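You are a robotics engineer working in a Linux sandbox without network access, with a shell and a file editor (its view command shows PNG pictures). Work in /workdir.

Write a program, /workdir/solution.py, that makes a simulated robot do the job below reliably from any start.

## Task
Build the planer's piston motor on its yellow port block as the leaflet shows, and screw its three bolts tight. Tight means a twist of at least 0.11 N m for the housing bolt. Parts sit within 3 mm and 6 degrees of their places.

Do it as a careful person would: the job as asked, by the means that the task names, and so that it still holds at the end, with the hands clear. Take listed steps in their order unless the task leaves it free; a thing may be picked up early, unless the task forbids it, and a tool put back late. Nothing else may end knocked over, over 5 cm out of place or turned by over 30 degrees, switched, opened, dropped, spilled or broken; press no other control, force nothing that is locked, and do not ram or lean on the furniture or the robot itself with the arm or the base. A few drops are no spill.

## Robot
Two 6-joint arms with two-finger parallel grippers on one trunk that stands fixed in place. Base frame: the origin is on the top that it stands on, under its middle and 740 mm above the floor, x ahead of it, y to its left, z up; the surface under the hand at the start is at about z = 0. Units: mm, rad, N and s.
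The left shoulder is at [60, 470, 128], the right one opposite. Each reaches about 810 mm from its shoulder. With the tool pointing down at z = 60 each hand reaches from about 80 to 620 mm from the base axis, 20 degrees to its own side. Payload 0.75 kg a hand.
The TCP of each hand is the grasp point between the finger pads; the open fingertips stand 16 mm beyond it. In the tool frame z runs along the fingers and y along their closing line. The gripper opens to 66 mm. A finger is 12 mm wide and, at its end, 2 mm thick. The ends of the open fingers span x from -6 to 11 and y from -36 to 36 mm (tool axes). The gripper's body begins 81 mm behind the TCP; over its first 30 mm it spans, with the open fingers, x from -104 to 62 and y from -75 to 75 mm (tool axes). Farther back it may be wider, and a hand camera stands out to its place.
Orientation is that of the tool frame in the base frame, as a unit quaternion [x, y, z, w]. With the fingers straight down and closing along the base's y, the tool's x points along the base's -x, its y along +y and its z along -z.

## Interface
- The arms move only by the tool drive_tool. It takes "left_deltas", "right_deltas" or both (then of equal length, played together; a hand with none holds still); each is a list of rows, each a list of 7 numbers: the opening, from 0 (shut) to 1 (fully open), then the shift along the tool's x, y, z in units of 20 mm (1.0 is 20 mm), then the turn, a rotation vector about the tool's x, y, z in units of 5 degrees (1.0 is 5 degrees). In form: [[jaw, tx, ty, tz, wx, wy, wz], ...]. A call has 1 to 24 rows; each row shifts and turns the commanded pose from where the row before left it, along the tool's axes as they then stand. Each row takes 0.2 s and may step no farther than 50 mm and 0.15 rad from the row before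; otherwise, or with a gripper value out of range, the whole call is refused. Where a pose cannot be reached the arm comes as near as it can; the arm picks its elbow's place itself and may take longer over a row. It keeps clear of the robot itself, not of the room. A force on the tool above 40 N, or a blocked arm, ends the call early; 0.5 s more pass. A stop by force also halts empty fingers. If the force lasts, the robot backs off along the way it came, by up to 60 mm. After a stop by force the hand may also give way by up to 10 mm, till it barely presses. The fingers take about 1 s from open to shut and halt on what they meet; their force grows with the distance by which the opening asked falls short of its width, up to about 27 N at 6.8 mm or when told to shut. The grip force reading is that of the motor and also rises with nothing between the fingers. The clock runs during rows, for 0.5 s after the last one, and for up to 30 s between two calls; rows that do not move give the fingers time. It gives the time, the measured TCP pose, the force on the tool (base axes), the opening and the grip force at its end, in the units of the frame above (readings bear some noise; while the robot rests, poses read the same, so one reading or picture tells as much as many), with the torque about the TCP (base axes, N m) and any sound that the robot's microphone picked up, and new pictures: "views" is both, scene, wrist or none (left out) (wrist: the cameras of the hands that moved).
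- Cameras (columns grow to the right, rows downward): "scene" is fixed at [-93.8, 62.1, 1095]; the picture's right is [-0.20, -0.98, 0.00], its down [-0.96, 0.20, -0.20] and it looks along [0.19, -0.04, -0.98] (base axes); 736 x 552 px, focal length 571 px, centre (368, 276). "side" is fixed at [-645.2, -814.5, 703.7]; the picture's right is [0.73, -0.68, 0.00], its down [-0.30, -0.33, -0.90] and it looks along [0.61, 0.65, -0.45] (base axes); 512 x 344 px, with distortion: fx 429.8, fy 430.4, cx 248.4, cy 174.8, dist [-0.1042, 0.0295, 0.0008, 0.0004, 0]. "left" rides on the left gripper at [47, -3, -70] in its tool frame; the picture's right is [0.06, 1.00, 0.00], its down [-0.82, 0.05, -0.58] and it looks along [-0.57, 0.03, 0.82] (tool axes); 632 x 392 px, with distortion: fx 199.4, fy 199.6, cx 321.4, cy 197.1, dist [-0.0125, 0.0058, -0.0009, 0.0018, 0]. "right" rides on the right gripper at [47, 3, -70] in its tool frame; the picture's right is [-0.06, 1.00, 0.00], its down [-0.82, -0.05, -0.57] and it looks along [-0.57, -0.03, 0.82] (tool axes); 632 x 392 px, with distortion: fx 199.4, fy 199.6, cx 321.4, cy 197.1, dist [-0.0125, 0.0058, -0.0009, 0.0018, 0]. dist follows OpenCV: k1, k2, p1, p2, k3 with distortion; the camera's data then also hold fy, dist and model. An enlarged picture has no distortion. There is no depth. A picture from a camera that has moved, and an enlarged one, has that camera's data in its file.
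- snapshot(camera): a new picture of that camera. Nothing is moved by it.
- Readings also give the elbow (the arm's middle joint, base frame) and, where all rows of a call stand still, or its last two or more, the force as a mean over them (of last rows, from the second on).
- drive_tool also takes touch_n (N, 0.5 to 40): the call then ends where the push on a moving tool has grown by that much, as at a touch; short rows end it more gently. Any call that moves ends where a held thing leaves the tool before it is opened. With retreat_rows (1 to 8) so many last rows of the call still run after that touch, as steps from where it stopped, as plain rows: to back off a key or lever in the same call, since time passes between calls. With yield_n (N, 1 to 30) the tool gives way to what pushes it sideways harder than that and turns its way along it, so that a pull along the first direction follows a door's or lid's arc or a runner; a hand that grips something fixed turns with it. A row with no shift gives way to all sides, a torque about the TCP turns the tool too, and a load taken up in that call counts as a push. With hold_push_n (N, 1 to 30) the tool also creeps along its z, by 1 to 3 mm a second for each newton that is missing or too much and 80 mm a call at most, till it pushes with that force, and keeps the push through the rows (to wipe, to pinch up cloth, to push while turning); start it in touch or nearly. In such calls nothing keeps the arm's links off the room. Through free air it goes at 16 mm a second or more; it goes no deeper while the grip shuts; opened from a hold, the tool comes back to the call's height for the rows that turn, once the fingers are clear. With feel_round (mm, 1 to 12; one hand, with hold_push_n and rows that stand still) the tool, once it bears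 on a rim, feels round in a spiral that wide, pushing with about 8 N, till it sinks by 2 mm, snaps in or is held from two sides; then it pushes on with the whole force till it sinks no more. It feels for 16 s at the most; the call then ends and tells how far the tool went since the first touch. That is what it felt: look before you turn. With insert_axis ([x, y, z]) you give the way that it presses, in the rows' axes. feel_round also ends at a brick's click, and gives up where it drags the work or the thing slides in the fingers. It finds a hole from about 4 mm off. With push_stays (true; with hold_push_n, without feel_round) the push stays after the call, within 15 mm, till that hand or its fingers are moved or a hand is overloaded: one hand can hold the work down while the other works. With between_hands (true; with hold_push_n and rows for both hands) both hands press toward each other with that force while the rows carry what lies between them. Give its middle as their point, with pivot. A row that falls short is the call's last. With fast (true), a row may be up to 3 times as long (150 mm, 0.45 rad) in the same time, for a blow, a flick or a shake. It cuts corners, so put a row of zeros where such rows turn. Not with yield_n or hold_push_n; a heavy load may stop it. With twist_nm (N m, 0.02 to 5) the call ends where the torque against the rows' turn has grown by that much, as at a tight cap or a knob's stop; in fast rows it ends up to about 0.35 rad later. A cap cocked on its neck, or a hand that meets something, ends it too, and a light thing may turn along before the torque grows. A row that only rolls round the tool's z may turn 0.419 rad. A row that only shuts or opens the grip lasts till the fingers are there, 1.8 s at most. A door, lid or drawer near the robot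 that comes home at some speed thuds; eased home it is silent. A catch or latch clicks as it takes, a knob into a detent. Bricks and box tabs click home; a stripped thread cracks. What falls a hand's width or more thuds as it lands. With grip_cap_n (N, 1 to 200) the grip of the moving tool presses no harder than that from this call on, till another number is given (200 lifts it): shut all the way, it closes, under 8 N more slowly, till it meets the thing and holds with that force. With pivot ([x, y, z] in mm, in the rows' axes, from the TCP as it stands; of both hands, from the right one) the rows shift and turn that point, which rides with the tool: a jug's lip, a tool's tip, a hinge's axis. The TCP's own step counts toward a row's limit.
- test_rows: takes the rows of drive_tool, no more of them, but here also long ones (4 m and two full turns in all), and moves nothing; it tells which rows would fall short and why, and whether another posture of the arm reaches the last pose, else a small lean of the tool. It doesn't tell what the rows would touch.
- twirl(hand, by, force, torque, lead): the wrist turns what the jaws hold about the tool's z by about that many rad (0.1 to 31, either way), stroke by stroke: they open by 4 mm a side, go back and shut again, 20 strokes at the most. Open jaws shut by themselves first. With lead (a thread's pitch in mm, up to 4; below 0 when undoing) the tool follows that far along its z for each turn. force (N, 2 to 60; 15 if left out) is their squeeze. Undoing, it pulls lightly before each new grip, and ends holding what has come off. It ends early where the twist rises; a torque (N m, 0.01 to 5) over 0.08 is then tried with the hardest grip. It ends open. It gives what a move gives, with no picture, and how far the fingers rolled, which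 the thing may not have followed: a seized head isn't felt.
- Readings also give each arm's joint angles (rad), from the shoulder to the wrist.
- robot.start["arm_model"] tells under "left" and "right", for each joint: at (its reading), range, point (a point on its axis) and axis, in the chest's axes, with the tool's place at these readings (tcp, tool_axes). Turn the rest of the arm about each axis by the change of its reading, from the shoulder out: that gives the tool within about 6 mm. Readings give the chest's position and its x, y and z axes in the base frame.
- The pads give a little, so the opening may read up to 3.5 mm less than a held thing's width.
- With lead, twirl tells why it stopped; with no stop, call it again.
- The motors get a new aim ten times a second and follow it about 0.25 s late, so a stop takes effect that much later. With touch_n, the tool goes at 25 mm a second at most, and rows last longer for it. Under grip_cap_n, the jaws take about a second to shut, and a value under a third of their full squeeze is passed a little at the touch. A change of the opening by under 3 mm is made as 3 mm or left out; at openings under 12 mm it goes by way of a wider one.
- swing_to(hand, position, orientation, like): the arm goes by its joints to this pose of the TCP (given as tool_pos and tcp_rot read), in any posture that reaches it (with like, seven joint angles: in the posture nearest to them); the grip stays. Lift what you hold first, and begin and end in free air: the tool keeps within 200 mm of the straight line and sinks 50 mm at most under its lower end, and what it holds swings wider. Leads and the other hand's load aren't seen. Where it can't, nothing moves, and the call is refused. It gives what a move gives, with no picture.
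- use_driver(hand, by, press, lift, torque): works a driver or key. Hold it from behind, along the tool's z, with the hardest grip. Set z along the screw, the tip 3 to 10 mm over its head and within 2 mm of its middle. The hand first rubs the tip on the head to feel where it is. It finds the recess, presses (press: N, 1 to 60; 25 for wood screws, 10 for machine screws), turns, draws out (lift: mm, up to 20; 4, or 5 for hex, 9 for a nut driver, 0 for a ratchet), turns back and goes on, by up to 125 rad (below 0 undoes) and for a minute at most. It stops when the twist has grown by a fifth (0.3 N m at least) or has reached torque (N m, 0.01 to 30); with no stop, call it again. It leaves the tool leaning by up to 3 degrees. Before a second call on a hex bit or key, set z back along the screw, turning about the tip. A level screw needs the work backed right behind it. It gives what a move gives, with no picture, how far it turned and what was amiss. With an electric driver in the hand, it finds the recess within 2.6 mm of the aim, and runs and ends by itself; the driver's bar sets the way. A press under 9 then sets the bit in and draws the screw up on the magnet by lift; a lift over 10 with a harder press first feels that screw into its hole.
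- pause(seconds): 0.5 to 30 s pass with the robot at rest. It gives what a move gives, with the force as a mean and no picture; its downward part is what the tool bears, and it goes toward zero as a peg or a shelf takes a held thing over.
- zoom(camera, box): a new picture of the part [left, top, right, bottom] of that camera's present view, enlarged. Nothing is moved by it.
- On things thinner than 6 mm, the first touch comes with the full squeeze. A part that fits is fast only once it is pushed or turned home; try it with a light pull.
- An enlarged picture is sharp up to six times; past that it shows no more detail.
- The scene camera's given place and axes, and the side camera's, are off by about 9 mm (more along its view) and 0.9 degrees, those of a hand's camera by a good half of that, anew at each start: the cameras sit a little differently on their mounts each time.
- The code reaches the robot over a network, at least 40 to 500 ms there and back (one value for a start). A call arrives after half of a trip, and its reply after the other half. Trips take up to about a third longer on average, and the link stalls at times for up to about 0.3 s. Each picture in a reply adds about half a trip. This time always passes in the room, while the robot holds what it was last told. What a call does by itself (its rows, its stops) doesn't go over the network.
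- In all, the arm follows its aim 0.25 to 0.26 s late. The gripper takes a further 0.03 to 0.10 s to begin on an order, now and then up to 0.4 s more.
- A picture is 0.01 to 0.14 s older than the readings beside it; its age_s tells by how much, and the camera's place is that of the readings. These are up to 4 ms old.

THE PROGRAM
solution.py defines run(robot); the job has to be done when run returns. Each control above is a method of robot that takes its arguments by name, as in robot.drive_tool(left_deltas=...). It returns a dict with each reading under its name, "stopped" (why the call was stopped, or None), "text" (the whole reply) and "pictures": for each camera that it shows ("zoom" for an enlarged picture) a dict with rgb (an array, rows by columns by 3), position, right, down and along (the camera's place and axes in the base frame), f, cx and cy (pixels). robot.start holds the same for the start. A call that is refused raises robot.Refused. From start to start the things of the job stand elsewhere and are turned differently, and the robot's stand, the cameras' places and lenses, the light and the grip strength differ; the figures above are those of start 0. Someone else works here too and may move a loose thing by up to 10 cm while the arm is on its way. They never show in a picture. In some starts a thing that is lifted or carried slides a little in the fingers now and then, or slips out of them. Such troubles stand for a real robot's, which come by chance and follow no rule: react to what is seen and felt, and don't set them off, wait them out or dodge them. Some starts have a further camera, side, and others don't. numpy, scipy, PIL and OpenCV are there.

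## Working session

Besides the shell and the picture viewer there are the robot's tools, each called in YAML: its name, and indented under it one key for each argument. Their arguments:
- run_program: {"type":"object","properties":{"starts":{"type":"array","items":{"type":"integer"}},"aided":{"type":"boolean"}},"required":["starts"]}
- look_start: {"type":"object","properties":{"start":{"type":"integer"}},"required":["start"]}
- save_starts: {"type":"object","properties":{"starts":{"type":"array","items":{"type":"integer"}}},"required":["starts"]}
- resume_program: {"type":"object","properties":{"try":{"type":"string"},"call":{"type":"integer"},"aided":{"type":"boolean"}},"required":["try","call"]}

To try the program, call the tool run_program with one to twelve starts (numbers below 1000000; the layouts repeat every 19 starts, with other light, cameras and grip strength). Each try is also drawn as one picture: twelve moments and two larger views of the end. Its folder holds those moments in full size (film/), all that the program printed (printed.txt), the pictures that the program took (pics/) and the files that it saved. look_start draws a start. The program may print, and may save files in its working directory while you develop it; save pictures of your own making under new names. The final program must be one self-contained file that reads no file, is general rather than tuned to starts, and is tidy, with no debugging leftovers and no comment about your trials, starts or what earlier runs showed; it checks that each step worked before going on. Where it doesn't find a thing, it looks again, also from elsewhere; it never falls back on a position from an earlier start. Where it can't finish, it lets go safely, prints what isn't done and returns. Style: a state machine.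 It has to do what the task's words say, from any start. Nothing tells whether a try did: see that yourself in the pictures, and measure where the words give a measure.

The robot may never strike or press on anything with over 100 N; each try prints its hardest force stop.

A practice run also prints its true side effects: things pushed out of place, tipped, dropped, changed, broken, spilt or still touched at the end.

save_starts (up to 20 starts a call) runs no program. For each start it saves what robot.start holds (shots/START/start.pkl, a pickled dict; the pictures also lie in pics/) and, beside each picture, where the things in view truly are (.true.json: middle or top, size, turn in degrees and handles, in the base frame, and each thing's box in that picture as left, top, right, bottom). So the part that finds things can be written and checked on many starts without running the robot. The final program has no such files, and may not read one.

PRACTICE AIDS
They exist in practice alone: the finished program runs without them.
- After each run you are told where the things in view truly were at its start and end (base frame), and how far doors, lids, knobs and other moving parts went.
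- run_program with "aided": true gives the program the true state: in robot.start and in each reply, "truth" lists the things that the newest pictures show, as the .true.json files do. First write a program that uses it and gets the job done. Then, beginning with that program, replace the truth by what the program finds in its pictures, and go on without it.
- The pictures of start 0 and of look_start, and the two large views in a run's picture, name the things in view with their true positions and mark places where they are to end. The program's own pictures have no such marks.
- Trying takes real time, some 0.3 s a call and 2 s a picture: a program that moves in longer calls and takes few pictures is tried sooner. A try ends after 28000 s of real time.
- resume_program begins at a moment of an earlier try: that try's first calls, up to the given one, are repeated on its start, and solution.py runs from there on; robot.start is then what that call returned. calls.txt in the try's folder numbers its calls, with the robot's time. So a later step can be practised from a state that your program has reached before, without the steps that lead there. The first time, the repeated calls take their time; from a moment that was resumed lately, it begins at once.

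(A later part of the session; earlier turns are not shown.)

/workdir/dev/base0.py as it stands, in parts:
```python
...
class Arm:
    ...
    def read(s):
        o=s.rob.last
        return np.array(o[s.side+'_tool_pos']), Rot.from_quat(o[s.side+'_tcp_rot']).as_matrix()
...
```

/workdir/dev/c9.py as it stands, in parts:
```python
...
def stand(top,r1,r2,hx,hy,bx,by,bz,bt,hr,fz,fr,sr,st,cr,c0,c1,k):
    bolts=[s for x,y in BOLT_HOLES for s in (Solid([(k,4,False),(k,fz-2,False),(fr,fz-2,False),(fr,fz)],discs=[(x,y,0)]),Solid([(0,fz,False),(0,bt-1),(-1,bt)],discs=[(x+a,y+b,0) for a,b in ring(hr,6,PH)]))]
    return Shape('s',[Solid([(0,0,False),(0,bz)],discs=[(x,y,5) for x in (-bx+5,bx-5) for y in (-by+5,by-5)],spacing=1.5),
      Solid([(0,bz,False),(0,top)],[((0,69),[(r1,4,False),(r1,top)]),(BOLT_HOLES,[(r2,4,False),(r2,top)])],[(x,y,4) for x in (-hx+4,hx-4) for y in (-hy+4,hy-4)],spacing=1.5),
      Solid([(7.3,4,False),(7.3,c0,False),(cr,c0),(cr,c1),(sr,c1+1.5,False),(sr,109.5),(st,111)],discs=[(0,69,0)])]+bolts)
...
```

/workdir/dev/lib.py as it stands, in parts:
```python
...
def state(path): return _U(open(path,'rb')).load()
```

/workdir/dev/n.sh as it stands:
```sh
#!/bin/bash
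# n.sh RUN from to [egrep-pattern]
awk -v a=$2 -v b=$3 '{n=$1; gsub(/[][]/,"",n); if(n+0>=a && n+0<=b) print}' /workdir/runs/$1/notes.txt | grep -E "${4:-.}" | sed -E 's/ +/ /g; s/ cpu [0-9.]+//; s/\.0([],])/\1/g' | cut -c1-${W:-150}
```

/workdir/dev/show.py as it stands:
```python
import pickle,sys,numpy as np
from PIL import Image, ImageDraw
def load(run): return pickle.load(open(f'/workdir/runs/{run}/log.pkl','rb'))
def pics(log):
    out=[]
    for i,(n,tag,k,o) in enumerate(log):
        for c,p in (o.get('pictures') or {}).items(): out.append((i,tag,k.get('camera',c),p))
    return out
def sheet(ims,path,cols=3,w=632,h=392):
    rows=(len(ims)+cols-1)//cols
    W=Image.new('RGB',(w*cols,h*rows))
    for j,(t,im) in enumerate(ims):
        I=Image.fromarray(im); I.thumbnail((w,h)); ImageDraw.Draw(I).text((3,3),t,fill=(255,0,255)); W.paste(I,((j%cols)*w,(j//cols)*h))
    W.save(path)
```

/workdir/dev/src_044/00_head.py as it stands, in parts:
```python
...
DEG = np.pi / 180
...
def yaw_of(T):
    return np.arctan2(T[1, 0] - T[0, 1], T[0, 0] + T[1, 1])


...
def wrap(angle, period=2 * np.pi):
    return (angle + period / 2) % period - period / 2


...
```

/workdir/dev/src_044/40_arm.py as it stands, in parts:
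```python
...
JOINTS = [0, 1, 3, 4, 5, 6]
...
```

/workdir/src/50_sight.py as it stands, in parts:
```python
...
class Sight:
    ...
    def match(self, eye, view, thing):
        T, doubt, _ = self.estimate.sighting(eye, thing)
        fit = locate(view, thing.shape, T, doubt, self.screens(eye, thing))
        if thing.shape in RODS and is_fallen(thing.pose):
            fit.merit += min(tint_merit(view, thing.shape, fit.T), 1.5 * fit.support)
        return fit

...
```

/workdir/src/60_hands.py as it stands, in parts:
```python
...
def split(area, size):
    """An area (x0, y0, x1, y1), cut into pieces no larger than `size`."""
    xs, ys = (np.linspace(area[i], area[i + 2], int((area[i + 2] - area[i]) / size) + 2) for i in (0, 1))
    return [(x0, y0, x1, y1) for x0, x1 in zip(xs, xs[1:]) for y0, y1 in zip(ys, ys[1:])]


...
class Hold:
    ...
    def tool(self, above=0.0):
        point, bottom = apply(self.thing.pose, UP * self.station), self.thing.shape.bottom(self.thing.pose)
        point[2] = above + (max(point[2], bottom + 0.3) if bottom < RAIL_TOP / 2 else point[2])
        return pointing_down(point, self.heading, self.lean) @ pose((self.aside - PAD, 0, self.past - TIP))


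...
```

```bash
cd /workdir/dev; cat > rot2.py <<'E'
from lib import *
import re
for d in sorted(glob.glob('/workdir/runs/04[0-5]_start*')):
    L=open(d+'/notes.txt').read().split('\n')
    if not any('STATE fit drive shaft' in l for l in L): continue
    fs=sorted(glob.glob(d+'/state_*_fetch6.pkl'))
    if len(fs)!=1: continue
    try: job=state(fs[0])
    except Exception as e: print(d,e); continue
    if job.steps[0].part.shape.name!='drive shaft': continue
    log=pickle.load(open(d+'/log.pkl','rb'))[0]; by={e[0]:e for e in log}
    arm=job.arm; out=[]; on=False
    for l in L:
        if 'STATE fit drive shaft' in l: on=True
        elif 'STATE' in l: on=False
        m=re.match(r'\[(\d+)\] +h enter z7\d \[([^\]]*)\]',l)
        if on and m:
            r=by[int(m[1])][4]; q=np.array(r[arm.name+'_joint angles'])[JOINTS]
            T=arm.tool(q)@arm.grip
            out.append('%+.0f:%.0f'%(wrap(yaw_of(T)-yaw_of(job.rotor.pose),40*DEG)/DEG,float(m[2].split()[2])))
    print(d[-11:],'shaft0 %.1f stand %.1f rotor %.1f barrel %.1f'%(yaw_of(job.steps[0].origin)/DEG,yaw_of(job.stand.pose)/DEG,wrap(yaw_of(job.rotor.pose),40*DEG)/DEG,wrap(yaw_of(job.loose[1].pose),40*DEG)/DEG),' '.join(out))
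E
python3 rot2.py
```

```text
/040_start0 shaft0 -0.3 stand 0.2 rotor -0.6 barrel -0.2 +10:0 +14:0 +6:-1 +19:1 +2:-8
/040_start3 shaft0 0.1 stand -0.0 rotor 0.2 barrel 0.7 +11:-1 +15:1 +7:-2 +19:-6
/040_start5 shaft0 -1.7 stand -0.9 rotor -0.2 barrel -0.1 +10:-0 +14:-0 +6:-2 +18:1 +2:-6Traceback (most recent call last):
  File "/workdir/dev/rot2.py", line 4, in <module>
    L=open(d+'/notes.txt').read().split('\n')
      ~~~~^^^^^^^^^^^^^^^^
FileNotFoundError: [Errno 2] No such file or directory: '/workdir/runs/041_start5/notes.txt'
```

```bash
cd /workdir/dev; sed -i "s#^    L=open(d+'/notes.txt')#    if not os.path.exists(d+'/notes.txt'): continue\n    L=open(d+'/notes.txt')#" rot2.py; python3 rot2.py
```

```text
/040_start0 shaft0 -0.3 stand 0.2 rotor -0.6 barrel -0.2 +10:0 +14:0 +6:-1 +19:1 +2:-8
/040_start3 shaft0 0.1 stand -0.0 rotor 0.2 barrel 0.7 +11:-1 +15:1 +7:-2 +19:-6
/040_start5 shaft0 -1.7 stand -0.9 rotor -0.2 barrel -0.1 +10:-0 +14:-0 +6:-2 +18:1 +2:-6
042_start10 shaft0 -0.4 stand -0.6 rotor 0.2 barrel 0.2 
042_start11 shaft0 0.2 stand 0.9 rotor 0.9 barrel 1.2 
/042_start6 shaft0 -0.1 stand -0.5 rotor -1.3 barrel -0.6 +11:-0 +15:1 +7:-1 +19:1 +3:-9
/042_start7 shaft0 0.3 stand 0.2 rotor 0.0 barrel 0.3 +10:-0 +14:0 +6:-1 +19:1 +3:-9
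/042_start8 shaft0 -0.5 stand 0.3 rotor 1.1 barrel 1.1 
/042_start9 shaft0 -0.3 stand -0.0 rotor -0.4 barrel 0.6 
043_start38 shaft0 -0.9 stand 0.0 rotor 0.1 barrel 0.6 +10:0 +14:0 +7:-1 +18:1 +2:-7
043_start39 shaft0 0.1 stand 0.1 rotor 0.9 barrel 0.2 +9:-0 +13:-0 +5:-2 +18:2 +2:-10
043_start40 shaft0 0.1 stand -0.1 rotor 1.0 barrel 1.1 +10:-0 +14:1 +6:-1 +18:1 +2:-6
043_start41 shaft0 -0.3 stand -0.2 rotor 0.6 barrel 0.5 +9:-1 +14:0 +6:-1 +18:2 +2:-9
043_start42 shaft0 -0.3 stand -0.2 rotor -0.5 barrel -0.3 +10:-0 +14:0 +6:-2 +18:2 +2:-2 -18:2 -2:-10
043_start43 shaft0 -0.1 stand -0.2 rotor -0.8 barrel -0.8 -20:2 -16:1 +16:2 -12:-1 +12:1 -8:-8
043_start44 shaft0 0.2 stand -0.1 rotor -1.3 barrel -0.8 -19:1 -15:-0 +17:1 -11:-2 +13:2 -7:-6
043_start45 shaft0 0.8 stand 0.3 rotor -0.1 barrel 0.5 -19:2 -15:1 +17:2 -11:-1 +13:2 -7:-9
044_start46 shaft0 -0.3 stand 0.3 rotor 6.9 barrel 4.3 +7:-1 +11:-7
044_start47 shaft0 0.4 stand 0.2 rotor -0.2 barrel 0.2 -19:1 -15:0 +17:2 -11:-1 +13:1 -7:-6
/044_start8 shaft0 -0.4 stand 0.4 rotor -1.1 barrel -0.7 
/044_start9 shaft0 -0.2 stand 0.2 rotor -1.1 barrel -0.2 
/045_start0 shaft0 -0.3 stand 0.4 rotor 1.9 barrel 2.6 +11:0 +15:0 +6:-1 +19:2 +2:-5
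/045_start1 shaft0 -0.6 stand -0.4 rotor -1.0 barrel -1.2 +9:-0 +14:1 +6:-1 +18:2 +2:-8
045_start10 shaft0 -0.4 stand -0.6 rotor 0.1 barrel -0.3 +9:-0 +14:-7
045_start11 shaft0 0.2 stand 0.8 rotor 0.4 barrel 0.9 +10:0 +14:1 +6:-1 +18:2 +2:-9
/045_start2 shaft0 -0.6 stand -0.4 rotor 3.9 barrel 1.2 +7:-2 +11:-1 +3:-8
/045_start3 shaft0 0.0 stand -0.1 rotor 0.2 barrel 0.8 +11:-1 +15:0 +6:-2 +19:1 +3:-8
/045_start4 shaft0 -0.6 stand -0.2 rotor 0.0 barrel 0.0 +9:-0 +13:0 +5:-6
/045_start5 shaft0 -1.7 stand -0.9 rotor -1.1 barrel -0.9 +10:-4
/045_start6 shaft0 -0.1 stand -0.5 rotor -0.9 barrel -0.3 +11:-0 +15:0 +7:-1 +19:2 +3:-5
/045_start7 shaft0 0.3 stand 0.1 rotor -0.5 barrel 0.2 +11:0 +15:0 +7:-1 +19:1 +3:-8
/045_start8 shaft0 -0.5 stand 0.5 rotor -1.0 barrel -0.9 +10:-0 +14:1 +6:-1 +18:2 +2:-7
/045_start9 shaft0 -0.2 stand 0.2 rotor -0.2 barrel 0.7 +11:0 +15:0 +7:-1 +19:2 +3:-8
```

```bash
cd /workdir; W=170 dev/n.sh 045_start5 500 540 | grep -v "fit port\|fit drive" | head -60; cat runs/045_start5/printed.txt | tail -20
```

```text
[500] mv r n 1 dq [ 0 0 0 -2 2 0] mm [-0.3 0.4 0. ] tcp [206.2 3.6 168.5] 
[501] mv r n 4 dq [ -1 1 32 0 -31 -1] mm [-0.4 0.4 1.5] tcp [206.2 3.5 160.1] contact
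[501] h enter z59 [-0.4 0.48 -5.01] F [0.8, 4.3, 13.3]
[501] h sink z55 [ 0.09 0.98 -0.65] F [0.8, 4.3, 13.3]
[502] mv r n 1 dq [ 0 -2 11 0 -8 0] mm [0. 0.2 2.4] tcp [206.1 2.8 160.1] contact
[502] h sink z55 [ 0.47 0.82 -0.61] F [1.7, 7, 14.6]
[503] SLID drive shaft [-0.83 -1.08 -9.31] [ 0.57 1.05 -1.14]
[503] fit cylinder barrel f 431 sup 0.50 mer 0.50 d [-0.01 -0.06 0.06] [-0.03 -0.01 0. ] chi 0.2
[503] fit retainer with its pistons f 431 sup 0.12 mer 0.12 d [ 0.23 -0.22 0.39] [ 0.1 0.04 -1.04] chi 1.2
[503] h insert z55 [1.49 0.84 8.65] F [1.7, 7, 14.6]
[503] STATE recover drive shaft 6 t=878
[504] mv r n 8 dq [ 0 20 -226 0 207 -2] mm [ -0.8 -1.8 -19.2] tcp [205.4 1.4 199.1] contact
[505] mv r n 5 dq [ -10 -55 28 21 -37 -159] mm [ -0.6 -1.4 -20.9] tcp [205.2 -0.7 197.4] 
[506] SLID drive shaft [-14.27 0.22 -3.67] [-0.12 -9.7 -0.27]
[506] fit cylinder barrel f 416 sup 0.23 mer 0.23 d [ 0.04 -0.07 -0.01] [0.04 0.06 0. ] chi 0.3
[506] fit retainer with its pistons f 416 sup 0.09 mer 0.07 d [-0.25 -0.68 0.89] [ 0.03 -0.07 -2.9 ] chi 1.8
[507] mv r n 3 dq [ 8 137 -235 -19 214 2] mm [ 0.8 -0.9 -15.5] tcp [206.8 1.3 183.9] 
[507] h insert z101 [ 0.23 -3.85 -11.29] F [2.1, 5, -0.3]
[508] mv r n 1 dq [ 0 -29 0 5 -9 0] mm [ 0.1 0.1 -8.2] tcp [206.1 1.7 189.8] 
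[509] mv r n 1 dq [ 0 -17 0 1 -5 0] mm [ 0.4 0.2 -7.2] tcp [206.3 1.9 190.7] 
[510] mv r n 1 dq [ 0 -15 0 2 -3 0] mm [ 0.2 -0.8 -7.9] tcp [206.1 1.1 190.1] 
[511] mv r n 1 dq [ 0 0 -28 2 13 0] mm [-0.2 -2.1 -2.2] tcp [205.9 0.4 195.7] 
[512] mv r n 1 dq [ 0 0 -9 2 -4 0] mm [-0.4 -1.4 -1. ] tcp [205.7 1.1 196.9] 
[513] mv r n 1 dq [ 0 -3 0 1 -8 0] mm [ 0.1 -0.6 -1.2] tcp [206.1 1.8 196.8] 
[514] mv r n 1 dq [ 0 0 -4 1 0 0] mm [ 0.6 -0.2 -3. ] tcp [206.6 2.3 194.9] 
[515] SLID drive shaft [-12.93 -1.35 -0.75] [ 0.32 -6.75 3.34]
[515] fit cylinder barrel f 440 sup 0.04 mer 0.04 d [ 0. -0.02 -0.05] [0.02 0. 0. ] chi 0.1
[515] fit retainer with its pistons f 440 sup 0.11 mer 0.11 d [ 0.11 -0.02 -0.2 ] [ 0.02 0.01 -4.27] chi 0.9
[516] mv r n 1 dq [ 2 119 -218 -7 204 -60] mm [ 0.8 -1.1 -14.7] tcp [205.8 -3.4 184.4] 
[517] mv r n 1 dq [ 0 0 -60 3 21 -9] mm [ 0.2 -1.6 -5.3] tcp [206.1 -2.4 194.4] 
[518] mv r n 1 dq [ 0 0 -21 3 3 0] mm [-0.1 -1.8 -2.1] tcp [205.9 -2.5 197.5] 
[519] mv r n 1 dq [ 0 0 -9 2 -4 0] mm [-0.2 -1.1 -1.3] tcp [205.8 -1.8 198.3] 
[520] mv r n 1 dq [ 0 0 -6 1 -3 0] mm [ 0.4 -1.2 -2.4] tcp [206.3 -1.8 197.2] 
[521] mv r n 1 dq [ 0 0 -10 4 0 0] mm [-0.2 -0.3 -4. ] tcp [205.8 -0.9 195.6] 
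[522] mv r n 1 dq [ 0 0 -15 0 7 0] mm [ 0.1 -1.4 -4.7] tcp [206. -2. 194.9] 
[523] mv r n 2 dq [ 2 -13 38 -1 -35 -2] mm [ 0.3 -3. -6.6] tcp [206.2 -2.8 184.2] contact
[523] h enter z101 [ 0.26 -4.92 -12.97] F [1.5, 7.6, 9.2]
[523] h insert z71 [ 0.25 -5.03 17.43] F [1.5, 7.6, 9.2]
[524] mv r n 2 dq [ 0 -28 72 7 -67 0] mm [ 0.3 -2.9 7.2] tcp [206.1 -2.9 184.1] contact
[524] h sink z71 [ 0.94 -2.54 17.41] F [0.9, 5.5, 17.3]
[524] STATE recover drive shaft 6 t=918
[524] TROUBLE recover drive shaft 6 Trouble('a pose is out of reach')
[524] STATE recover drive shaft 6 t=918
[524] TROUBLE recover drive shaft 6 Trouble('a pose is out of reach')
[524] STATE recover drive shaft 6 t=918
[524] TROUBLE recover drive shaft 6 Trouble('a pose is out of reach')
[524] STATE recover drive shaft 6 t=918
[524] TROUBLE recover drive shaft 6 Trouble('a pose is out of reach')
[524] STATE recover drive shaft 6 t=918
[524] TROUBLE recover drive shaft 6 Trouble('a pose is out of reach')
[524] STATE recover drive shaft 6 t=918
[524] TROUBLE recover drive shaft 6 Trouble('a pose is out of reach')
[524] STATE recover drive shaft 6 t=918
[524] TROUBLE recover drive shaft 6 Trouble('a pose is out of reach')
[524] STATE recover drive shaft 6 t=918
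[524] TROUBLE recover drive shaft 6 Trouble('a pose is out of reach')
[524] STATE recover drive shaft 6 t=918
[524] TROUBLE recover drive shaft 6 Trouble('a pose is out of reach')
[524] STATE give_up drive shaft 6 t=918
[525] TROUBLE give_up drive shaft 6 Trouble('a pose is out of reach')
Trouble: the drive shaft does not reach its seat
Trouble: the drive shaft is held up
Trouble: a pose is out of reach
Trouble: a pose is out of reach
Trouble: a pose is out of reach
Trouble: a pose is out of reach
Trouble: a pose is out of reach
Trouble: a pose is out of reach
Trouble: a pose is out of reach
Trouble: a pose is out of reach
Trouble: a pose is out of reach
Trouble: a pose is out of reach
Not fitted: drive shaft, thrust plate, motor housing, housing bolt, housing bolt, housing bolt
Bolts not tight: 3
calls 525 wall 1766 cpu 130
```

```bash
cd /workdir; for s in 0 4 9; do echo == $s; grep -E "TROUBLE|DROPPED|HOLD housing bolt|CONFIRM housing bolt True|SWUNG|STOPPED" runs/045_start$s/notes.txt | sed -E 's/ +/ /g' | cut -c1-190 | tail -32; done
```

```text
== 0
[628] HOLD housing bolt 93/13/0.0 cost 1 crowd 0 head 31 lean 12 [ 255.12 -214.4 115.13] tests 1
[644] DROPPED housing bolt row 10 of 23 [255.01 -72.05 244.47]
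[644] TROUBLE fit housing bolt 3 Trouble('rehearsed drop')
[674] CONFIRM housing bolt True [0.77 0.67] [292.17 -33.19 4.38] 92 -> [291.25 -33.62 6.23] 90
[675] HOLD housing bolt 93/13/0.0 cost 0 crowd 0 head 30 lean 12 [ 255.13 -259.08 115.1 ] tests 1
[692] DROPPED housing bolt row lift [ 263.41 -253.41 154.9 ]
[692] TROUBLE fit housing bolt 3 Trouble('rehearsed drop')
[702] CONFIRM housing bolt True [0.34 0.35] [ 267.45 -251.15 53.76] 1 -> [ 266.48 -250.74 83.11] 0
[703] HOLD housing bolt 93/13/0.0 cost 0 crowd 0 head 31 lean 12 [ 264.31 -252.01 144.38] tests 1
[749] HOLD housing bolt 93/13/0.0 cost 0 crowd 0 head 33 lean 12 [ 255.41 -305.11 115.02] tests 1
[808] TROUBLE fetch housing bolt 1 Trouble('the housing bolt cannot be taken as it lies')
[818] CONFIRM housing bolt True [0.79 0.74] [291.32 -33.78 6.38] 90 -> [291.29 -34.03 6.99] 90
[818] TROUBLE fetch housing bolt 1 Trouble('the housing bolt cannot be taken as it lies')
[827] CONFIRM housing bolt True [0.77 0.67] [291.29 -34.03 6.99] 90 -> [290.98 -34.08 7.62] 90
[827] TROUBLE fetch housing bolt 1 Trouble('the housing bolt cannot be taken as it lies')
[836] CONFIRM housing bolt True [0.75 0.7 ] [290.98 -34.08 7.62] 90 -> [290.94 -34.09 7.66] 90
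[836] TROUBLE fetch housing bolt 1 Trouble('the housing bolt cannot be taken as it lies')
[837] TROUBLE recover housing bolt 1 Trouble('the arm fell short')
[838] drive_tool STOPPED stopped in row 3 (right hand): the force on the tool passed its limit at 47 N (the readings are from after the stop); the commanded pose is now the measured one
[838] TROUBLE recover housing bolt 1 Trouble('stopped in row 3 (right hand): the force on the tool passed its limit at 47 N (the readings are from after the stop); the commanded pose is now 
[847] CONFIRM housing bolt True [0.76 0.71] [290.94 -34.09 7.66] 90 -> [291.14 -34.03 7.46] 90
[847] TROUBLE fetch housing bolt 1 Trouble('the housing bolt cannot be taken as it lies')
[856] CONFIRM housing bolt True [0.74 0.68] [291.14 -34.03 7.46] 90 -> [290.49 -34.4 8.25] 90
[876] CONFIRM housing bolt True [0.8 0.67] [291.05 -34.61 5.45] 91 -> [291.22 -33.98 6.77] 90
[876] TROUBLE fetch housing bolt 1 Trouble('the housing bolt cannot be taken as it lies')
[885] CONFIRM housing bolt True [0.77 0.68] [291.22 -33.98 6.77] 90 -> [291.35 -33.83 6.76] 90
[885] TROUBLE fetch housing bolt 1 Trouble('the housing bolt cannot be taken as it lies')
[894] CONFIRM housing bolt True [0.77 0.65] [291.35 -33.83 6.76] 90 -> [291.13 -34.13 7.35] 90
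[894] TROUBLE fetch housing bolt 1 Trouble('the housing bolt cannot be taken as it lies')
== 4
[685] TROUBLE fit housing bolt 3 Trouble('rehearsed drop')
[735] CONFIRM housing bolt True [0.6 0.46] [271.75 -43.02 14.18] 91 -> [271.14 -41.36 13.19] 91
[736] HOLD housing bolt 93/13/0.0 cost 0 crowd 0 head 30 lean 12 [ 255.33 -264.34 114.97] tests 1
[753] DROPPED housing bolt row 3 of 28 [ 250.79 -242.34 241.69]
[753] TROUBLE fit housing bolt 3 Trouble('rehearsed drop')
[763] CONFIRM housing bolt True [0.47 0.43] [ 253.07 -241.36 53.45] 1 -> [ 257.76 -265.56 52.63] 5
[764] HOLD housing bolt 93/13/0.0 cost 1 crowd 0 head 15 lean 12 [ 255.43 -269.74 113.74] tests 1
[827] HOLD housing bolt 93/13/0.0 cost 0 crowd 0 head 36 lean 12 [ 255.08 -310.15 115.27] tests 1
[879] TROUBLE fetch housing bolt 1 Trouble('the housing bolt cannot be taken as it lies')
[889] CONFIRM housing bolt True [0.51 0.48] [271.11 -41.37 13.48] 91 -> [271. -41.12 12.73] 88
[889] TROUBLE fetch housing bolt 1 Trouble('the housing bolt cannot be taken as it lies')
[898] CONFIRM housing bolt True [0.63 0.51] [271. -41.12 12.73] 88 -> [272.83 -40.2 11.54] 91
[898] TROUBLE fetch housing bolt 1 Trouble('the housing bolt cannot be taken as it lies')
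[907] CONFIRM housing bolt True [0.65 0.58] [272.83 -40.2 11.54] 91 -> [273.12 -39.68 10.05] 91
[927] CONFIRM housing bolt True [0.53 0.49] [270.92 -41.07 14.19] 91 -> [270.97 -41.27 12.53] 88
[927] TROUBLE fetch housing bolt 1 Trouble('the housing bolt cannot be taken as it lies')
[936] CONFIRM housing bolt True [0.57 0.55] [270.97 -41.27 12.53] 88 -> [270.75 -41.02 11.6 ] 87
[936] TROUBLE fetch housing bolt 1 Trouble('the housing bolt cannot be taken as it lies')
[970] CONFIRM housing bolt True [0.64 0.53] [271.94 -42.97 13.67] 92 -> [273.02 -40.1 11.58] 93
[970] TROUBLE fetch housing bolt 1 Trouble('the housing bolt cannot be taken as it lies')
[979] CONFIRM housing bolt True [0.63 0.59] [273.02 -40.1 11.58] 93 -> [273.25 -39.7 9.81] 91
[1015] CONFIRM housing bolt True [0.53 0.44] [268.53 -42.28 15.7 ] 85 -> [271.11 -41.36 13.97] 91
[1015] TROUBLE fetch housing bolt 1 Trouble('the housing bolt cannot be taken as it lies')
[1024] CONFIRM housing bolt True [0.61 0.54] [271.11 -41.36 13.97] 91 -> [272.76 -40.02 10.89] 90
[1044] CONFIRM housing bolt True [0.56 0.5 ] [270.86 -41.12 14.77] 92 -> [272.73 -40.22 11.96] 91
[1044] TROUBLE fetch housing bolt 1 Trouble('the housing bolt cannot be taken as it lies')
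[1053] CONFIRM housing bolt True [0.64 0.57] [272.73 -40.22 11.96] 91 -> [273.34 -39.44 9.8 ] 91
[1073] CONFIRM housing bolt True [0.56 0.49] [271.95 -43.08 13.94] 92 -> [272.6 -40.5 12.02] 91
[1073] TROUBLE fetch housing bolt 1 Trouble('the housing bolt cannot be taken as it lies')
[1082] CONFIRM housing bolt True [0.61 0.59] [272.6 -40.5 12.02] 91 -> [273.28 -39.53 9.85] 91
[1102] CONFIRM housing bolt True [0.58 0.45] [271.9 -43.01 13.51] 91 -> [271.31 -41.56 13.56] 91
[1102] TROUBLE fetch housing bolt 1 Trouble('the housing bolt cannot be taken as it lies')
== 9
[590] HOLD housing bolt 93/13/0.0 cost 1 crowd 0 head 30 lean 12 [ 250.45 -209.82 115.37] tests 1
[631] HOLD housing bolt 93/13/0.0 cost 1 crowd 0 head 30 lean 12 [ 250.51 -255.84 115.15] tests 1
[646] DROPPED housing bolt row 17 of 30 [197.23 -26.8 293.28]
[646] TROUBLE fit housing bolt 2 Trouble('rehearsed drop')
[707] TROUBLE find housing bolt 2 Trouble('the arm fell short')
[715] TROUBLE find housing bolt 2 Trouble('the arm fell short')
[723] TROUBLE find housing bolt 2 Trouble('the arm fell short')
[731] TROUBLE find housing bolt 2 Trouble('the arm fell short')
[738] TROUBLE find housing bolt 2 Trouble('the arm fell short')
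[745] TROUBLE find housing bolt 2 Trouble('the arm fell short')
[752] TROUBLE find housing bolt 2 Trouble('the arm fell short')
[759] TROUBLE find housing bolt 2 Trouble('the arm fell short')
[766] TROUBLE find housing bolt 2 Trouble('the arm fell short')
[773] TROUBLE find housing bolt 2 Trouble('the arm fell short')
```

```bash
cd /workdir; grep -H "STOPPED" runs/0[2-4]*/notes.txt | grep -v "torque\|twist" | sed -E 's/runs\///; s/\/notes.txt//; s/ +/ /g' | cut -c1-170 | grep -v "passed its limit" | head -50; echo; ls -d runs/0[2-4]* | wc -l
```

```text
025_start1:[360] drive_tool STOPPED stopped in row 8 (right hand): the held thing left the tool; the commanded pose is now the measured one
025_start13:[152] drive_tool STOPPED stopped in row 6 (right hand): the held thing left the tool; the commanded pose is now the measured one
026_start26:[158] drive_tool STOPPED stopped in row 7 (right hand): the held thing left the tool; the commanded pose is now the measured one
026_start26:[203] drive_tool STOPPED stopped in row 10 (right hand): the held thing left the tool; the commanded pose is now the measured one
027_start29:[73] drive_tool STOPPED stopped in row 9 (left hand): the held thing left the tool; the commanded pose is now the measured one
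027_start29:[368] drive_tool STOPPED stopped in row 7 (right hand): the held thing left the tool; the commanded pose is now the measured one
027_start30:[129] drive_tool STOPPED stopped in row 13 (left hand): the held thing left the tool; the commanded pose is now the measured one
027_start31:[145] drive_tool STOPPED stopped in row 7 (right hand): the held thing left the tool; the commanded pose is now the measured one
027_start32:[626] drive_tool STOPPED stopped in row 6 (right hand): the held thing left the tool; the commanded pose is now the measured one
027_start33:[128] drive_tool STOPPED stopped in row 6 (left hand): the held thing left the tool; the commanded pose is now the measured one
027_start33:[653] drive_tool STOPPED stopped in row 7 (right hand): the held thing left the tool; the commanded pose is now the measured one
028_start1:[92] drive_tool STOPPED stopped in row 7 (left hand): the held thing left the tool; the commanded pose is now the measured one
028_start1:[409] drive_tool STOPPED stopped in row 6 (right hand): the held thing left the tool; the commanded pose is now the measured one
028_start2:[141] drive_tool STOPPED stopped in row 13 (left hand): the held thing left the tool; the commanded pose is now the measured one
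028_start2:[1390] drive_tool STOPPED stopped in row 7 (right hand): the held thing left the tool; the commanded pose is now the measured one
028_start7:[660] drive_tool STOPPED stopped in row 8 (left hand): the arm was blocked (hand on the robot's body); the commanded pose is now the measured one
030_start2:[67] drive_tool STOPPED stopped in row 6 (right hand): the held thing left the tool; the commanded pose is now the measured one
031_start1:[68] drive_tool STOPPED stopped in row 14 (left hand): the held thing left the tool; the commanded pose is now the measured one
031_start1:[533] drive_tool STOPPED stopped in row 7 (right hand): the held thing left the tool; the commanded pose is now the measured one
032_start1:[188] drive_tool STOPPED stopped in row 9 (right hand): the held thing left the tool; the commanded pose is now the measured one
037_start1:[114] drive_tool STOPPED stopped in row 8 (left hand): the held thing left the tool; the commanded pose is now the measured one
037_start1:[136] drive_tool STOPPED stopped in row 9 (left hand): the held thing left the tool; the commanded pose is now the measured one
037_start2:[66] drive_tool STOPPED stopped in row 5 (left hand): the held thing left the tool; the commanded pose is now the measured one
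037_start2:[558] drive_tool STOPPED stopped in row 5 (right hand): the held thing left the tool; the commanded pose is now the measured one
040_start1:[564] drive_tool STOPPED stopped in row 7 (right hand): the held thing left the tool; the commanded pose is now the measured one
040_start2:[142] drive_tool STOPPED stopped in row 6 (left hand): the held thing left the tool; the commanded pose is now the measured one
042_start10:[103] drive_tool STOPPED stopped in row 7 (left hand): the held thing left the tool; the commanded pose is now the measured one
042_start2:[290] drive_tool STOPPED stopped in row 7 (right hand): the held thing left the tool; the commanded pose is now the measured one
042_start2:[330] drive_tool STOPPED stopped in row 7 (right hand): the held thing left the tool; the commanded pose is now the measured one
042_start2:[353] drive_tool STOPPED stopped in row 6 (right hand): the held thing left the tool; the commanded pose is now the measured one
042_start2:[390] drive_tool STOPPED stopped in row 5 (right hand): the held thing left the tool; the commanded pose is now the measured one
042_start2:[413] drive_tool STOPPED stopped in row 6 (right hand): the held thing left the tool; the commanded pose is now the measured one
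042_start2:[464] drive_tool STOPPED stopped in row 6 (right hand): the held thing left the tool; the commanded pose is now the measured one
042_start2:[489] drive_tool STOPPED stopped in row 6 (right hand): the held thing left the tool; the commanded pose is now the measured one
042_start2:[510] drive_tool STOPPED stopped in row 7 (right hand): the held thing left the tool; the commanded pose is now the measured one
042_start2:[536] drive_tool STOPPED stopped in row 6 (right hand): the held thing left the tool; the commanded pose is now the measured one
042_start2:[567] drive_tool STOPPED stopped in row 6 (right hand): the held thing left the tool; the commanded pose is now the measured one
042_start2:[589] drive_tool STOPPED stopped in row 6 (right hand): the held thing left the tool; the commanded pose is now the measured one
042_start2:[613] drive_tool STOPPED stopped in row 7 (right hand): the held thing left the tool; the commanded pose is now the measured one
042_start2:[641] drive_tool STOPPED stopped in row 6 (right hand): the held thing left the tool; the commanded pose is now the measured one
042_start2:[687] drive_tool STOPPED stopped in row 7 (right hand): the held thing left the tool; the commanded pose is now the measured one
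042_start2:[743] drive_tool STOPPED stopped in row 7 (right hand): the held thing left the tool; the commanded pose is now the measured one
042_start2:[774] drive_tool STOPPED stopped in row 7 (right hand): the held thing left the tool; the commanded pose is now the measured one
042_start2:[796] drive_tool STOPPED stopped in row 8 (right hand): the held thing left the tool; the commanded pose is now the measured one
042_start2:[844] drive_tool STOPPED stopped in row 7 (right hand): the held thing left the tool; the commanded pose is now the measured one
042_start2:[870] drive_tool STOPPED stopped in row 6 (right hand): the held thing left the tool; the commanded pose is now the measured one
042_start2:[891] drive_tool STOPPED stopped in row 6 (right hand): the held thing left the tool; the commanded pose is now the measured one
042_start2:[912] drive_tool STOPPED stopped in row 6 (right hand): the held thing left the tool; the commanded pose is now the measured one
042_start2:[933] drive_tool STOPPED stopped in row 6 (right hand): the held thing left the tool; the commanded pose is now the measured one
042_start2:[960] drive_tool STOPPED stopped in row 5 (right hand): the held thing left the tool; the commanded pose is now the measured one

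115
```

```bash
cd /workdir; W=150 dev/n.sh 045_start9 646 716 "TROUBLE|COMB|CONFIRM|STATE| mv |STOP" | tail -32; W=150 dev/n.sh 045_start0 827 840 "TROUBLE|COMB|CONFIRM|STATE| mv |STOP"
```

```text
[650] mv r n 10 dq [ -2 -21 554 -36 -356 -271] mm [ 0.5 -0.8 0.3] tcp [197.6 -55.7 152.5] 
[654] mv r n 14 dq [ 80 35 -46 -1 6 1273] mm [-0.1 0.2 -0.8] tcp [169. -35.6 151.5] 
[656] CONFIRM housing bolt False [0. 0.] [197.13 -24.95 53.77] 1 -> [197.13 -24.95 53.77] 1
[658] mv r n 19 dq [ -519 -614 757 1 -153 -1287] mm [-0.2 0.2 -0.9] tcp [ 239.4 -281. 151.5] 
[662] mv r n 15 dq [ 129 29 -16 -5 -36 1328] mm [ 0. -0.2 -0.2] tcp [ 222. -252.4 152. ] 
[664] CONFIRM housing bolt False [0.14 0.18] [ 251.89 -253.92 53.77] 1 -> [ 251.89 -253.92 53.77] 1
[666] mv r n 16 dq [ 337 506 -871 -3 359 -980] mm [-0. 0.4 -0.5] tcp [186.8 -58. 234.5] 
[668] COMB [ 97. -125. 297. 75.] 0 [[317, -95, 8]]
[670] mv r n 9 dq [-308 -13 344 2 -332 -310] mm [ 0.2 -0.1 1.8] tcp [ 301.6 -123.7 146.9] 
[674] mv r n 14 dq [ 61 48 -54 -1 -7 1270] mm [ 0.3 -0.3 -0.6] tcp [287.1 -97.4 144.3] 
[676] CONFIRM housing bolt False [0.05 0.26] [316.71 -94.97 7.6 ] 87 -> [316.71 -94.97 6.24] 87
[678] mv r n 9 dq [ 320 71 -396 -2 315 421] mm [ 0.6 -1. 0.9] tcp [162.7 -25. 235.9] 
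[680] COMB [ 97. -125. 297. 75.] -1.3 []
[682] mv r n 15 dq [ -94 16 13 4 -20 -1374] mm [-0.4 0.1 -0.6] tcp [203.6 -33.2 234.4] 
[684] COMB [137. -80. 293. 80.] 0 [[171, -11, 49]]
[686] mv r n 7 dq [ 63 -60 411 -3 -354 -323] mm [0.9 1. 1.1] tcp [173.9 -40.1 148.4] 
[690] mv r n 14 dq [ 65 38 -39 2 -2 1268] mm [-1.9 -0.6 -2.5] tcp [146.1 -25. 144.8] 
[692] CONFIRM housing bolt False [0.23 0.04] [171.06 -11.17 48.81] 5 -> [171.06 -11.17 48.81] 5
[694] mv r n 14 dq [-276 -503 355 -2 138 -947] mm [-0.7 0.2 0.5] tcp [ 198.7 -191.2 235.5] 
[696] COMB [ 137. -240. 293. -80.] 0 []
[698] mv r n 8 dq [ 292 297 -330 1 29 -181] mm [ 1. -1.4 1. ] tcp [129.7 -78.4 235.9] 
[700] COMB [-20. -80. 137. 80.] 0 [[-14, -15, 6]]
[702] mv r n 10 dq [ 372 -197 570 2 -372 -88] mm [-0.3 -0. 1.1] tcp [ -4.4 -150. 146.1] 
[707] TROUBLE find housing bolt 2 Trouble('the arm fell short')
[707] STATE recover housing bolt 2 t=1421
[708] mv r n 1 dq [ 0 -4 -12 0 16 0] mm [-0.6 2.4 0.5] tcp [ -37.6 -133.9 155.4] contact
[708] STATE find housing bolt 2 t=1423
[710] mv r n 7 dq [ -78 -69 133 -13 -80 -468] mm [-0.1 0. -1.3] tcp [ -4.1 -149.9 143.6] 
[715] TROUBLE find housing bolt 2 Trouble('the arm fell short')
[715] STATE recover housing bolt 2 t=1434
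[716] mv r n 1 dq [ 0 -4 -12 0 16 0] mm [ 0.2 0.9 -1.4] tcp [ -37.5 -134.6 150.3] contact
[716] STATE find housing bolt 2 t=1436
[827] CONFIRM housing bolt True [0.77 0.67] [291.29 -34.03 6.99] 90 -> [290.98 -34.08 7.62] 90
[827] STATE fetch housing bolt 1 t=1616
[827] TROUBLE fetch housing bolt 1 Trouble('the housing bolt cannot be taken as it lies')
[827] STATE recover housing bolt 1 t=1616
[828] mv r n 3 dq [ 0 -3 -93 0 96 0] mm [-0.7 -0.2 -6.5] tcp [261.1 -39.5 182.8] contact
[828] STATE find housing bolt 1 t=1620
[830] mv r n 14 dq [ -71 -25 174 5 -148 -1270] mm [ 0.9 -1.6 -7.1] tcp [286.3 -65. 137.8] 
[834] mv r n 15 dq [ 75 31 -74 1 20 1273] mm [-2. 0.1 12. ] tcp [259.2 -39. 157.1] 
[836] CONFIRM housing bolt True [0.75 0.7 ] [290.98 -34.08 7.62] 90 -> [290.94 -34.09 7.66] 90
[836] STATE fetch housing bolt 1 t=1636
[836] TROUBLE fetch housing bolt 1 Trouble('the housing bolt cannot be taken as it lies')
[836] STATE recover housing bolt 1 t=1636
[837] TROUBLE recover housing bolt 1 Trouble('the arm fell short')
[837] STATE recover housing bolt 1 t=1640
[838] drive_tool STOPPED stopped in row 3 (right hand): the force on the tool passed its limit at 47 N (the readings are from after the stop); the com
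[838] TROUBLE recover housing bolt 1 Trouble('stopped in row 3 (right hand): the force on the tool passed its limit at 47 N (the readings are from aft
[838] STATE recover housing bolt 1 t=1642
[839] mv r n 3 dq [ 0 5 -112 0 106 -1] mm [-1.1 -0.2 -4.1] tcp [257.7 -37.2 196.7] contact
[839] STATE find housing bolt 1 t=1644
```

```bash
cd /workdir; for d in runs/02[5-7]* runs/04[3-5]*; do [ -f $d/notes.txt ] || continue; echo "$(basename $d) $(grep -A3 'left the tool; the comm' $d/notes.txt | grep -o 'TROUBLE [a-z]* [a-z ]*[0-9]*' | tr '\n' ';') $(grep -c DROPPED $d/notes.txt)"; done | column -c 200; cat runs/036*/printed.txt; cat dev/mix2.py
```

```text
The motor is built and its bolts are tight.
The motor is built and its bolts are tight.
# ---- rehearsal: whole job; bolts are let go in the lift or carry, at most two a run
CAP[0]=5400
RNG=np.random.default_rng(START*7+11); DONE=set(); ARMED=[None]; LEFT=[2]
_insert=Fitter.insert
def insert(self,step):
    first=id(step.part) not in DONE; DONE.add(id(step.part)); arm=self.arm
    if first and step.part.shape is BOLT and LEFT[0] and RNG.random()<(0.8 if LEFT[0]==2 else 0.5):
        LEFT[0]-=1
        if RNG.random()<0.35:
            d=ring(RNG.uniform(3,12),1,RNG.uniform(0,6.28))[0]; arm.move(pose((*d,0))@arm.tool(),free=False)
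            arm.set_jaw(arm.held_width+10); arm.set_jaw(0); note('DROPPED',step.part.shape.name,'row lift',arm.tool()[:3,3]); raise Trouble('rehearsed drop')
        ARMED[0]=step.part
    _insert(self,step)
Fitter.insert=insert
_play=Arm.play
def play(self,rows,aim,**o):
    if ARMED[0] is not None and self.load is ARMED[0] and len(rows)>6:
        ARMED[0]=None; k=int(RNG.integers(1,max(2,int(0.9*(len(rows)-4)))))
        w=min(1.0,(self.held_width+8)/OPENING)
        _play(self,rows[:k]+[[w,*r[1:]] for r in rows[k:k+2]],aim); self.jaw=0.0
        _play(self,[[0.0,0,0,0,0,0,0]],aim); self.aim=self.joints; self.settle()
        note('DROPPED',self.load.shape.name,'row',k,'of',len(rows),self.tool()[:3,3]); return 'rehearsed drop'
    return _play(self,rows,aim,**o)
Arm.play=playbash: column: command not found
```

```bash
cd /workdir; for d in runs/02[5-7]* runs/04[3-5]*; do [ -f $d/notes.txt ] || continue; echo -n "$(basename $d | sed s/_start/\\//) [$(grep -A3 'left the tool; the comm' $d/notes.txt | grep -o 'TROUBLE [a-z]* [a-z ]*[0-9]*' | sed 's/TROUBLE //' | tr '\n' ';')] $(grep -c DROPPED $d/notes.txt) | "; done
```

```text
025/1 [fetch piston 8;] 0 | 025/12 [] 0 | 025/13 [fetch piston 15;] 0 | 026/19 [] 0 | 026/21 [] 0 | 026/22 [] 0 | 026/23 [] 0 | 026/24 [] 0 | 026/25 [] 0 | 026/26 [fetch piston 15;fetch piston 14;] 0 | 026/27 [] 0 | 027/28 [] 0 | 027/29 [fetch cylinder barrel 18;fit piston 9;] 0 | 027/30 [fit piston retainer 16;] 0 | 027/31 [fetch piston 15;] 0 | 027/32 [fetch housing bolt 1;] 0 | 027/33 [fit piston retainer 16;fetch housing bolt 2;] 0 | 027/34 [] 0 | 027/35 [] 0 | 043/0 [] 4 | 043/1 [] 4 | 043/2 [fetch housing bolt 3;] 1 | 043/3 [] 4 | 043/38 [] 0 | 043/39 [] 0 | 043/40 [] 0 | 043/41 [] 0 | 043/42 [] 0 | 043/43 [fetch piston 12;fit motor housing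 4;] 0 | 043/44 [] 0 | 043/45 [] 0 | 044/0 [] 1 | 044/1 [] 3 | 044/2 [] 2 | 044/3 [fetch housing bolt 1;fetch housing bolt 1;] 1 | 044/4 [] 2 | 044/46 [] 0 | 044/47 [] 0 | 044/5 [] 3 | 044/6 [fetch housing bolt 2;] 2 | 044/7 [] 2 | 044/8 [] 3 | 044/9 [] 3 | 045/0 [] 2 | 045/1 [fetch piston 11;hang piston 7;] 1 | 045/10 [fit piston 14;fetch piston 9;fetch housing bolt 3;] 2 | 045/11 [fetch valve plate 19;] 1 | 045/2 [fetch piston retainer 16;] 2 | 045/3 [] 2 | 045/4 [] 2 | 045/5 [] 0 | 045/6 [] 2 | 045/7 [] 1 | 045/8 [fetch piston 10;] 2 | 045/9 [] 1 | 
```

```bash
cd /workdir; grep -E "TROUBLE" runs/04[345]_start*/notes.txt | grep -v "rehearsed\|cannot be taken\|out of reach\|fell short\|left the tool" | sed -E 's/runs\///; s/\/notes.txt//; s/ +/ /g' | cut -c1-150
```

```text
043_start1:[539] TROUBLE tighten housing bolt 0 Trouble('a bolt does not get tight')
043_start1:[689] TROUBLE tighten housing bolt 0 Trouble('a bolt does not get tight')
043_start1:[957] TROUBLE tighten housing bolt 0 Trouble('a bolt does not get tight')
043_start1:[1109] TROUBLE tighten housing bolt 0 Trouble('a bolt does not get tight')
043_start1:[1260] TROUBLE tighten housing bolt 0 Trouble('a bolt does not get tight')
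043_start1:[1290] TROUBLE tighten housing bolt 0 Trouble('stopped in row 11 (left hand): the force on the tool passed its limit at 40 N (the readings 
043_start1:[1469] TROUBLE tighten housing bolt 0 Trouble('a bolt does not get tight')
043_start1:[1623] TROUBLE tighten housing bolt 0 Trouble('a bolt does not get tight')
043_start1:[1787] TROUBLE tighten housing bolt 0 Trouble('a bolt does not get tight')
043_start3:[561] TROUBLE tighten housing bolt 0 Trouble('a bolt does not get tight')
043_start3:[727] TROUBLE tighten housing bolt 0 Trouble('a bolt does not get tight')
043_start3:[923] TROUBLE tighten housing bolt 0 Trouble('a bolt does not get tight')
043_start3:[1078] TROUBLE tighten housing bolt 0 Trouble('a bolt does not get tight')
043_start3:[1306] TROUBLE tighten housing bolt 0 Trouble('stopped in row 15 (left hand): the force on the tool passed its limit at 40 N (the readings 
043_start3:[1475] TROUBLE tighten housing bolt 0 Trouble('a bolt does not get tight')
044_start0:[434] TROUBLE find housing bolt 2 Lost('the housing bolt is nowhere to be seen')
044_start1:[146] TROUBLE fit housing bolt 3 Trouble('the housing bolt is held up')
044_start2:[272] TROUBLE fetch housing bolt 2 Trouble('the housing bolt is not where it should be')
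044_start2:[519] TROUBLE find housing bolt 2 Lost('the housing bolt is nowhere to be seen')
044_start4:[379] TROUBLE find housing bolt 3 Lost('the housing bolt is nowhere to be seen')
044_start46:[549] TROUBLE fit thrust plate 5 Trouble('the thrust plate does not reach its seat')
044_start47:[624] TROUBLE fit housing bolt 3 Trouble('the housing bolt is held up')
044_start47:[634] TROUBLE fit housing bolt 3 Trouble('the housing bolt is held up')
044_start5:[549] TROUBLE find housing bolt 2 Lost('the housing bolt is nowhere to be seen')
044_start6:[383] TROUBLE fetch housing bolt 2 Trouble('the housing bolt is not where it should be')
044_start6:[410] TROUBLE fetch housing bolt 2 Trouble('the fingers missed')
044_start6:[439] TROUBLE fetch housing bolt 2 Trouble('stopped in row 5 (right hand): the force on the tool passed its limit at 44 N (the readings are
044_start6:[523] TROUBLE fetch housing bolt 2 Trouble('the housing bolt is not where it should be')
044_start6:[610] TROUBLE fetch housing bolt 2 Trouble('stopped in row 3 (right hand): the force on the tool passed its limit at 48 N (the readings are
044_start6:[711] TROUBLE fetch housing bolt 2 Trouble('the housing bolt is not where it should be')
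044_start6:[767] TROUBLE fetch housing bolt 2 Trouble('the housing bolt is not where it should be')
044_start6:[854] TROUBLE fetch housing bolt 2 Trouble('stopped in row 5 (right hand): the force on the tool passed its limit at 41 N (the readings are
044_start6:[1064] TROUBLE fetch housing bolt 2 Trouble('the housing bolt is not where it should be')
044_start7:[380] TROUBLE find housing bolt 3 Lost('the housing bolt is nowhere to be seen')
045_start0:[838] TROUBLE recover housing bolt 1 Trouble('stopped in row 3 (right hand): the force on the tool passed its limit at 47 N (the readings a
045_start1:[1335] TROUBLE find housing bolt 3 Lost('the housing bolt is nowhere to be seen')
045_start10:[113] TROUBLE fetch ball guide 17 Trouble('the ball guide is not where it should be')
045_start10:[931] TROUBLE fetch housing bolt 2 Trouble('stopped in row 4 (right hand): the force on the tool passed its limit at 47 N (the readings ar
045_start2:[252] TROUBLE fit piston 14 Trouble('stopped in row 7 (right hand): the force on the tool passed its limit at 40 N (the readings are from a
045_start4:[537] TROUBLE fetch thrust plate 5 Trouble('the hand is held up')
045_start4:[568] TROUBLE fetch thrust plate 5 Trouble('the hand does not get there')
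045_start5:[503] TROUBLE fit drive shaft 6 Trouble('the drive shaft does not reach its seat')
045_start5:[524] TROUBLE fit drive shaft 6 Trouble('the drive shaft is held up')
045_start6:[870] TROUBLE fetch housing bolt 2 Trouble('the housing bolt is not where it should be')
045_start8:[115] TROUBLE fetch ball guide 17 Trouble('the ball guide is not where it should be')
```

```bash
cd /workdir; W=160 dev/n.sh 045_start4 524 575 "TROUBLE|COMB|CONFIRM|STATE| mv |STOP|HOLD|fit thrust" | head -60
```

```text
[526] mv r n 24 dq [-1253 -750 929 10 -191 -87] mm [-0.9 0.5 0.6] tcp [ 349.1 -469.5 240.6] 
[528] HOLD thrust plate -2/59/0.0 cost 0 crowd 0 head -91 lean 0 [ 82.94 319.86 29.62] tests 2
[531] mv l n 22 dq [1421 -451 680 2 -225 -161] mm [1. 0.7 0.1] tcp [ 84. 320.6 143.2] 
[532] fit thrust plate f 536 sup 0.76 mer 0.76 d [ 1.19 -1.26 1.79] [-0.4 -0.21 0.01] chi 0.8
[533] mv l n 7 dq [ 7 180 250 -3 -436 5] mm [ 0.4 -1.1 0.4] tcp [ 83.5 319. 45.5] 
[534] fit thrust plate f 536 sup 0.64 mer 0.63 d [-0.58 -0.9 0.07] [0.01 0.16 2.46] chi 1.1
[535] mv l n 1 dq [ 0 0 18 5 -29 0] mm [-0.2 -2. 0.3] tcp [ 82.8 318.3 41.5] 
[536] mv l n 1 dq [ 0 0 0 -2 10 0] mm [ 0.9 -0.5 -0.2] tcp [ 83.8 319.7 41.2] 
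[537] mv l n 2 dq [ 6 46 16 0 -50 10] mm [ 1.1 0.4 10.4] tcp [ 83.9 320. 41.2] 
[537] TROUBLE fetch thrust plate 5 Trouble('the hand is held up')
[537] STATE recover thrust plate 5 t=978
[538] mv l n 9 dq [ 0 -197 -280 0 477 0] mm [0.3 0.4 7.2] tcp [ 84.1 320.3 155.5] contact
[538] STATE find thrust plate 5 t=981
[540] mv l n 9 dq [ 79 56 23 1 -66 549] mm [-1.1 -1.4 -4.1] tcp [ 71.7 309.1 140.8] 
[542] fit thrust plate f 617 sup 0.76 mer 0.76 d [0.99 1.37 0.06] [-0.64 -0.69 3.57] chi 0.4
[542] fit thrust plate f 617 sup 0.77 mer 0.77 d [-0.1 0.1 0.6] [ 0.04 0.03 -2.54] chi 0.3
[544] mv l n 16 dq [ -264 -15 11 -2 -9 -1456] mm [-0.4 0.5 -2.6] tcp [111.9 319.3 142.3] 
[546] fit thrust plate f 689 sup 0.62 mer 0.61 d [-1.74 -0.69 -0.31] [0.23 0.86 2.16] chi 1.4
[546] fit thrust plate f 689 sup 0.63 mer 0.63 d [-0.06 -0. -0.16] [ 0.11 0.17 -0.19] chi 0.4
[546] CONFIRM thrust plate True [0.76 0.61] [ 82.92 321.36 15.47] 0 -> [ 83.73 320.05 16.04] 1
[546] STATE fetch thrust plate 5 t=996
[548] HOLD thrust plate -2/59/0.0 cost 61 crowd 0 head 89 lean 0 [ 83.76 321.5 30.19] tests 2
[551] mv l n 39 dq [ 171 -40 40 6 -8 4050] mm [-0.6 0.3 2.2] tcp [ 83.1 321.9 145.4] 
[552] fit thrust plate f 539 sup 0.71 mer 0.70 d [ 0.68 3.4 -0.03] [ 0.65 -0.12 -0.33] chi 1.6
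[553] mv l n 1 dq [ -9 17 34 0 -34 -5] mm [2.1 1. 1.1] tcp [ 86.4 322.7 134.4] 
[554] mv l n 1 dq [ 15 17 38 1 -54 13] mm [ 1. -0.6 0.1] tcp [ 85.1 321.1 120.9] 
[555] mv l n 1 dq [ 5 9 39 1 -53 -1] mm [0. 0.8 0.6] tcp [ 84. 322.6 109. ] 
[556] mv l n 1 dq [ -2 24 34 2 -58 -1] mm [-1.1 0.8 0.7] tcp [ 82.8 322.7 96.6] 
[557] mv l n 1 dq [ -6 28 32 -1 -62 -7] mm [-1. 0.2 0.1] tcp [ 83. 322. 83.6] 
[558] mv l n 1 dq [ -6 30 30 -1 -59 -5] mm [-0.2 0.5 0.7] tcp [ 83.8 322.3 71.8] 
[559] mv l n 1 dq [ 0 38 29 0 -65 -1] mm [-0.3 0.8 -0. ] tcp [ 83.6 322.6 58.5] 
[560] mv l n 1 dq [ -3 37 27 1 -68 -7] mm [-0.1 0.3 5.8] tcp [ 83.8 322.1 52. ] 
[561] fit thrust plate f 559 sup 0.60 mer 0.59 d [-0.39 -1.6 0.47] [0.36 0.26 0.59] chi 1.6
[562] mv l n 1 dq [ 2 42 17 0 -57 0] mm [0.3 2.4 9.9] tcp [ 83.6 323.1 50.1] 
[563] mv l n 1 dq [ 4 42 15 0 -56 0] mm [0.5 2.6 9.8] tcp [ 83.7 323.3 50. ] 
[564] mv l n 1 dq [ 4 42 15 0 -56 0] mm [0.4 2.8 9.6] tcp [ 83.7 323.5 49.7] 
[565] mv l n 1 dq [ 4 40 15 0 -57 0] mm [0.4 3. 9.4] tcp [ 83.7 323.7 49.6] 
[566] mv l n 1 dq [ 5 41 14 0 -56 0] mm [0.4 3.1 9.4] tcp [ 83.7 323.8 49.5] 
[567] mv l n 1 dq [ 5 41 14 0 -56 0] mm [0.4 3.2 9.4] tcp [ 83.8 323.9 49.5] 
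[568] mv l n 1 dq [ 5 41 13 0 -56 0] mm [0.4 3.3 9.3] tcp [ 83.8 324.1 49.4] 
[568] TROUBLE fetch thrust plate 5 Trouble('the hand does not get there')
[568] STATE recover thrust plate 5 t=1034
[569] mv l n 9 dq [ 0 -170 -263 0 434 0] mm [ 2.2 -0.3 8.9] tcp [ 86.1 323.6 157.1] contact
[569] STATE find thrust plate 5 t=1037
[572] mv l n 26 dq [ 90 31 12 -1 -76 -2586] mm [ -3.1 3.3 -13.4] tcp [ 70. 313.3 130.8] 
[574] fit thrust plate f 643 sup 0.81 mer 0.81 d [ 0.03 -1.94 0.47] [-1.09 -0.53 1.57] chi 0.3
[574] fit thrust plate f 643 sup 0.75 mer 0.75 d [ 0.01 -0.03 -0.08] [-0.04 0.03 0.88] chi 0.1
```

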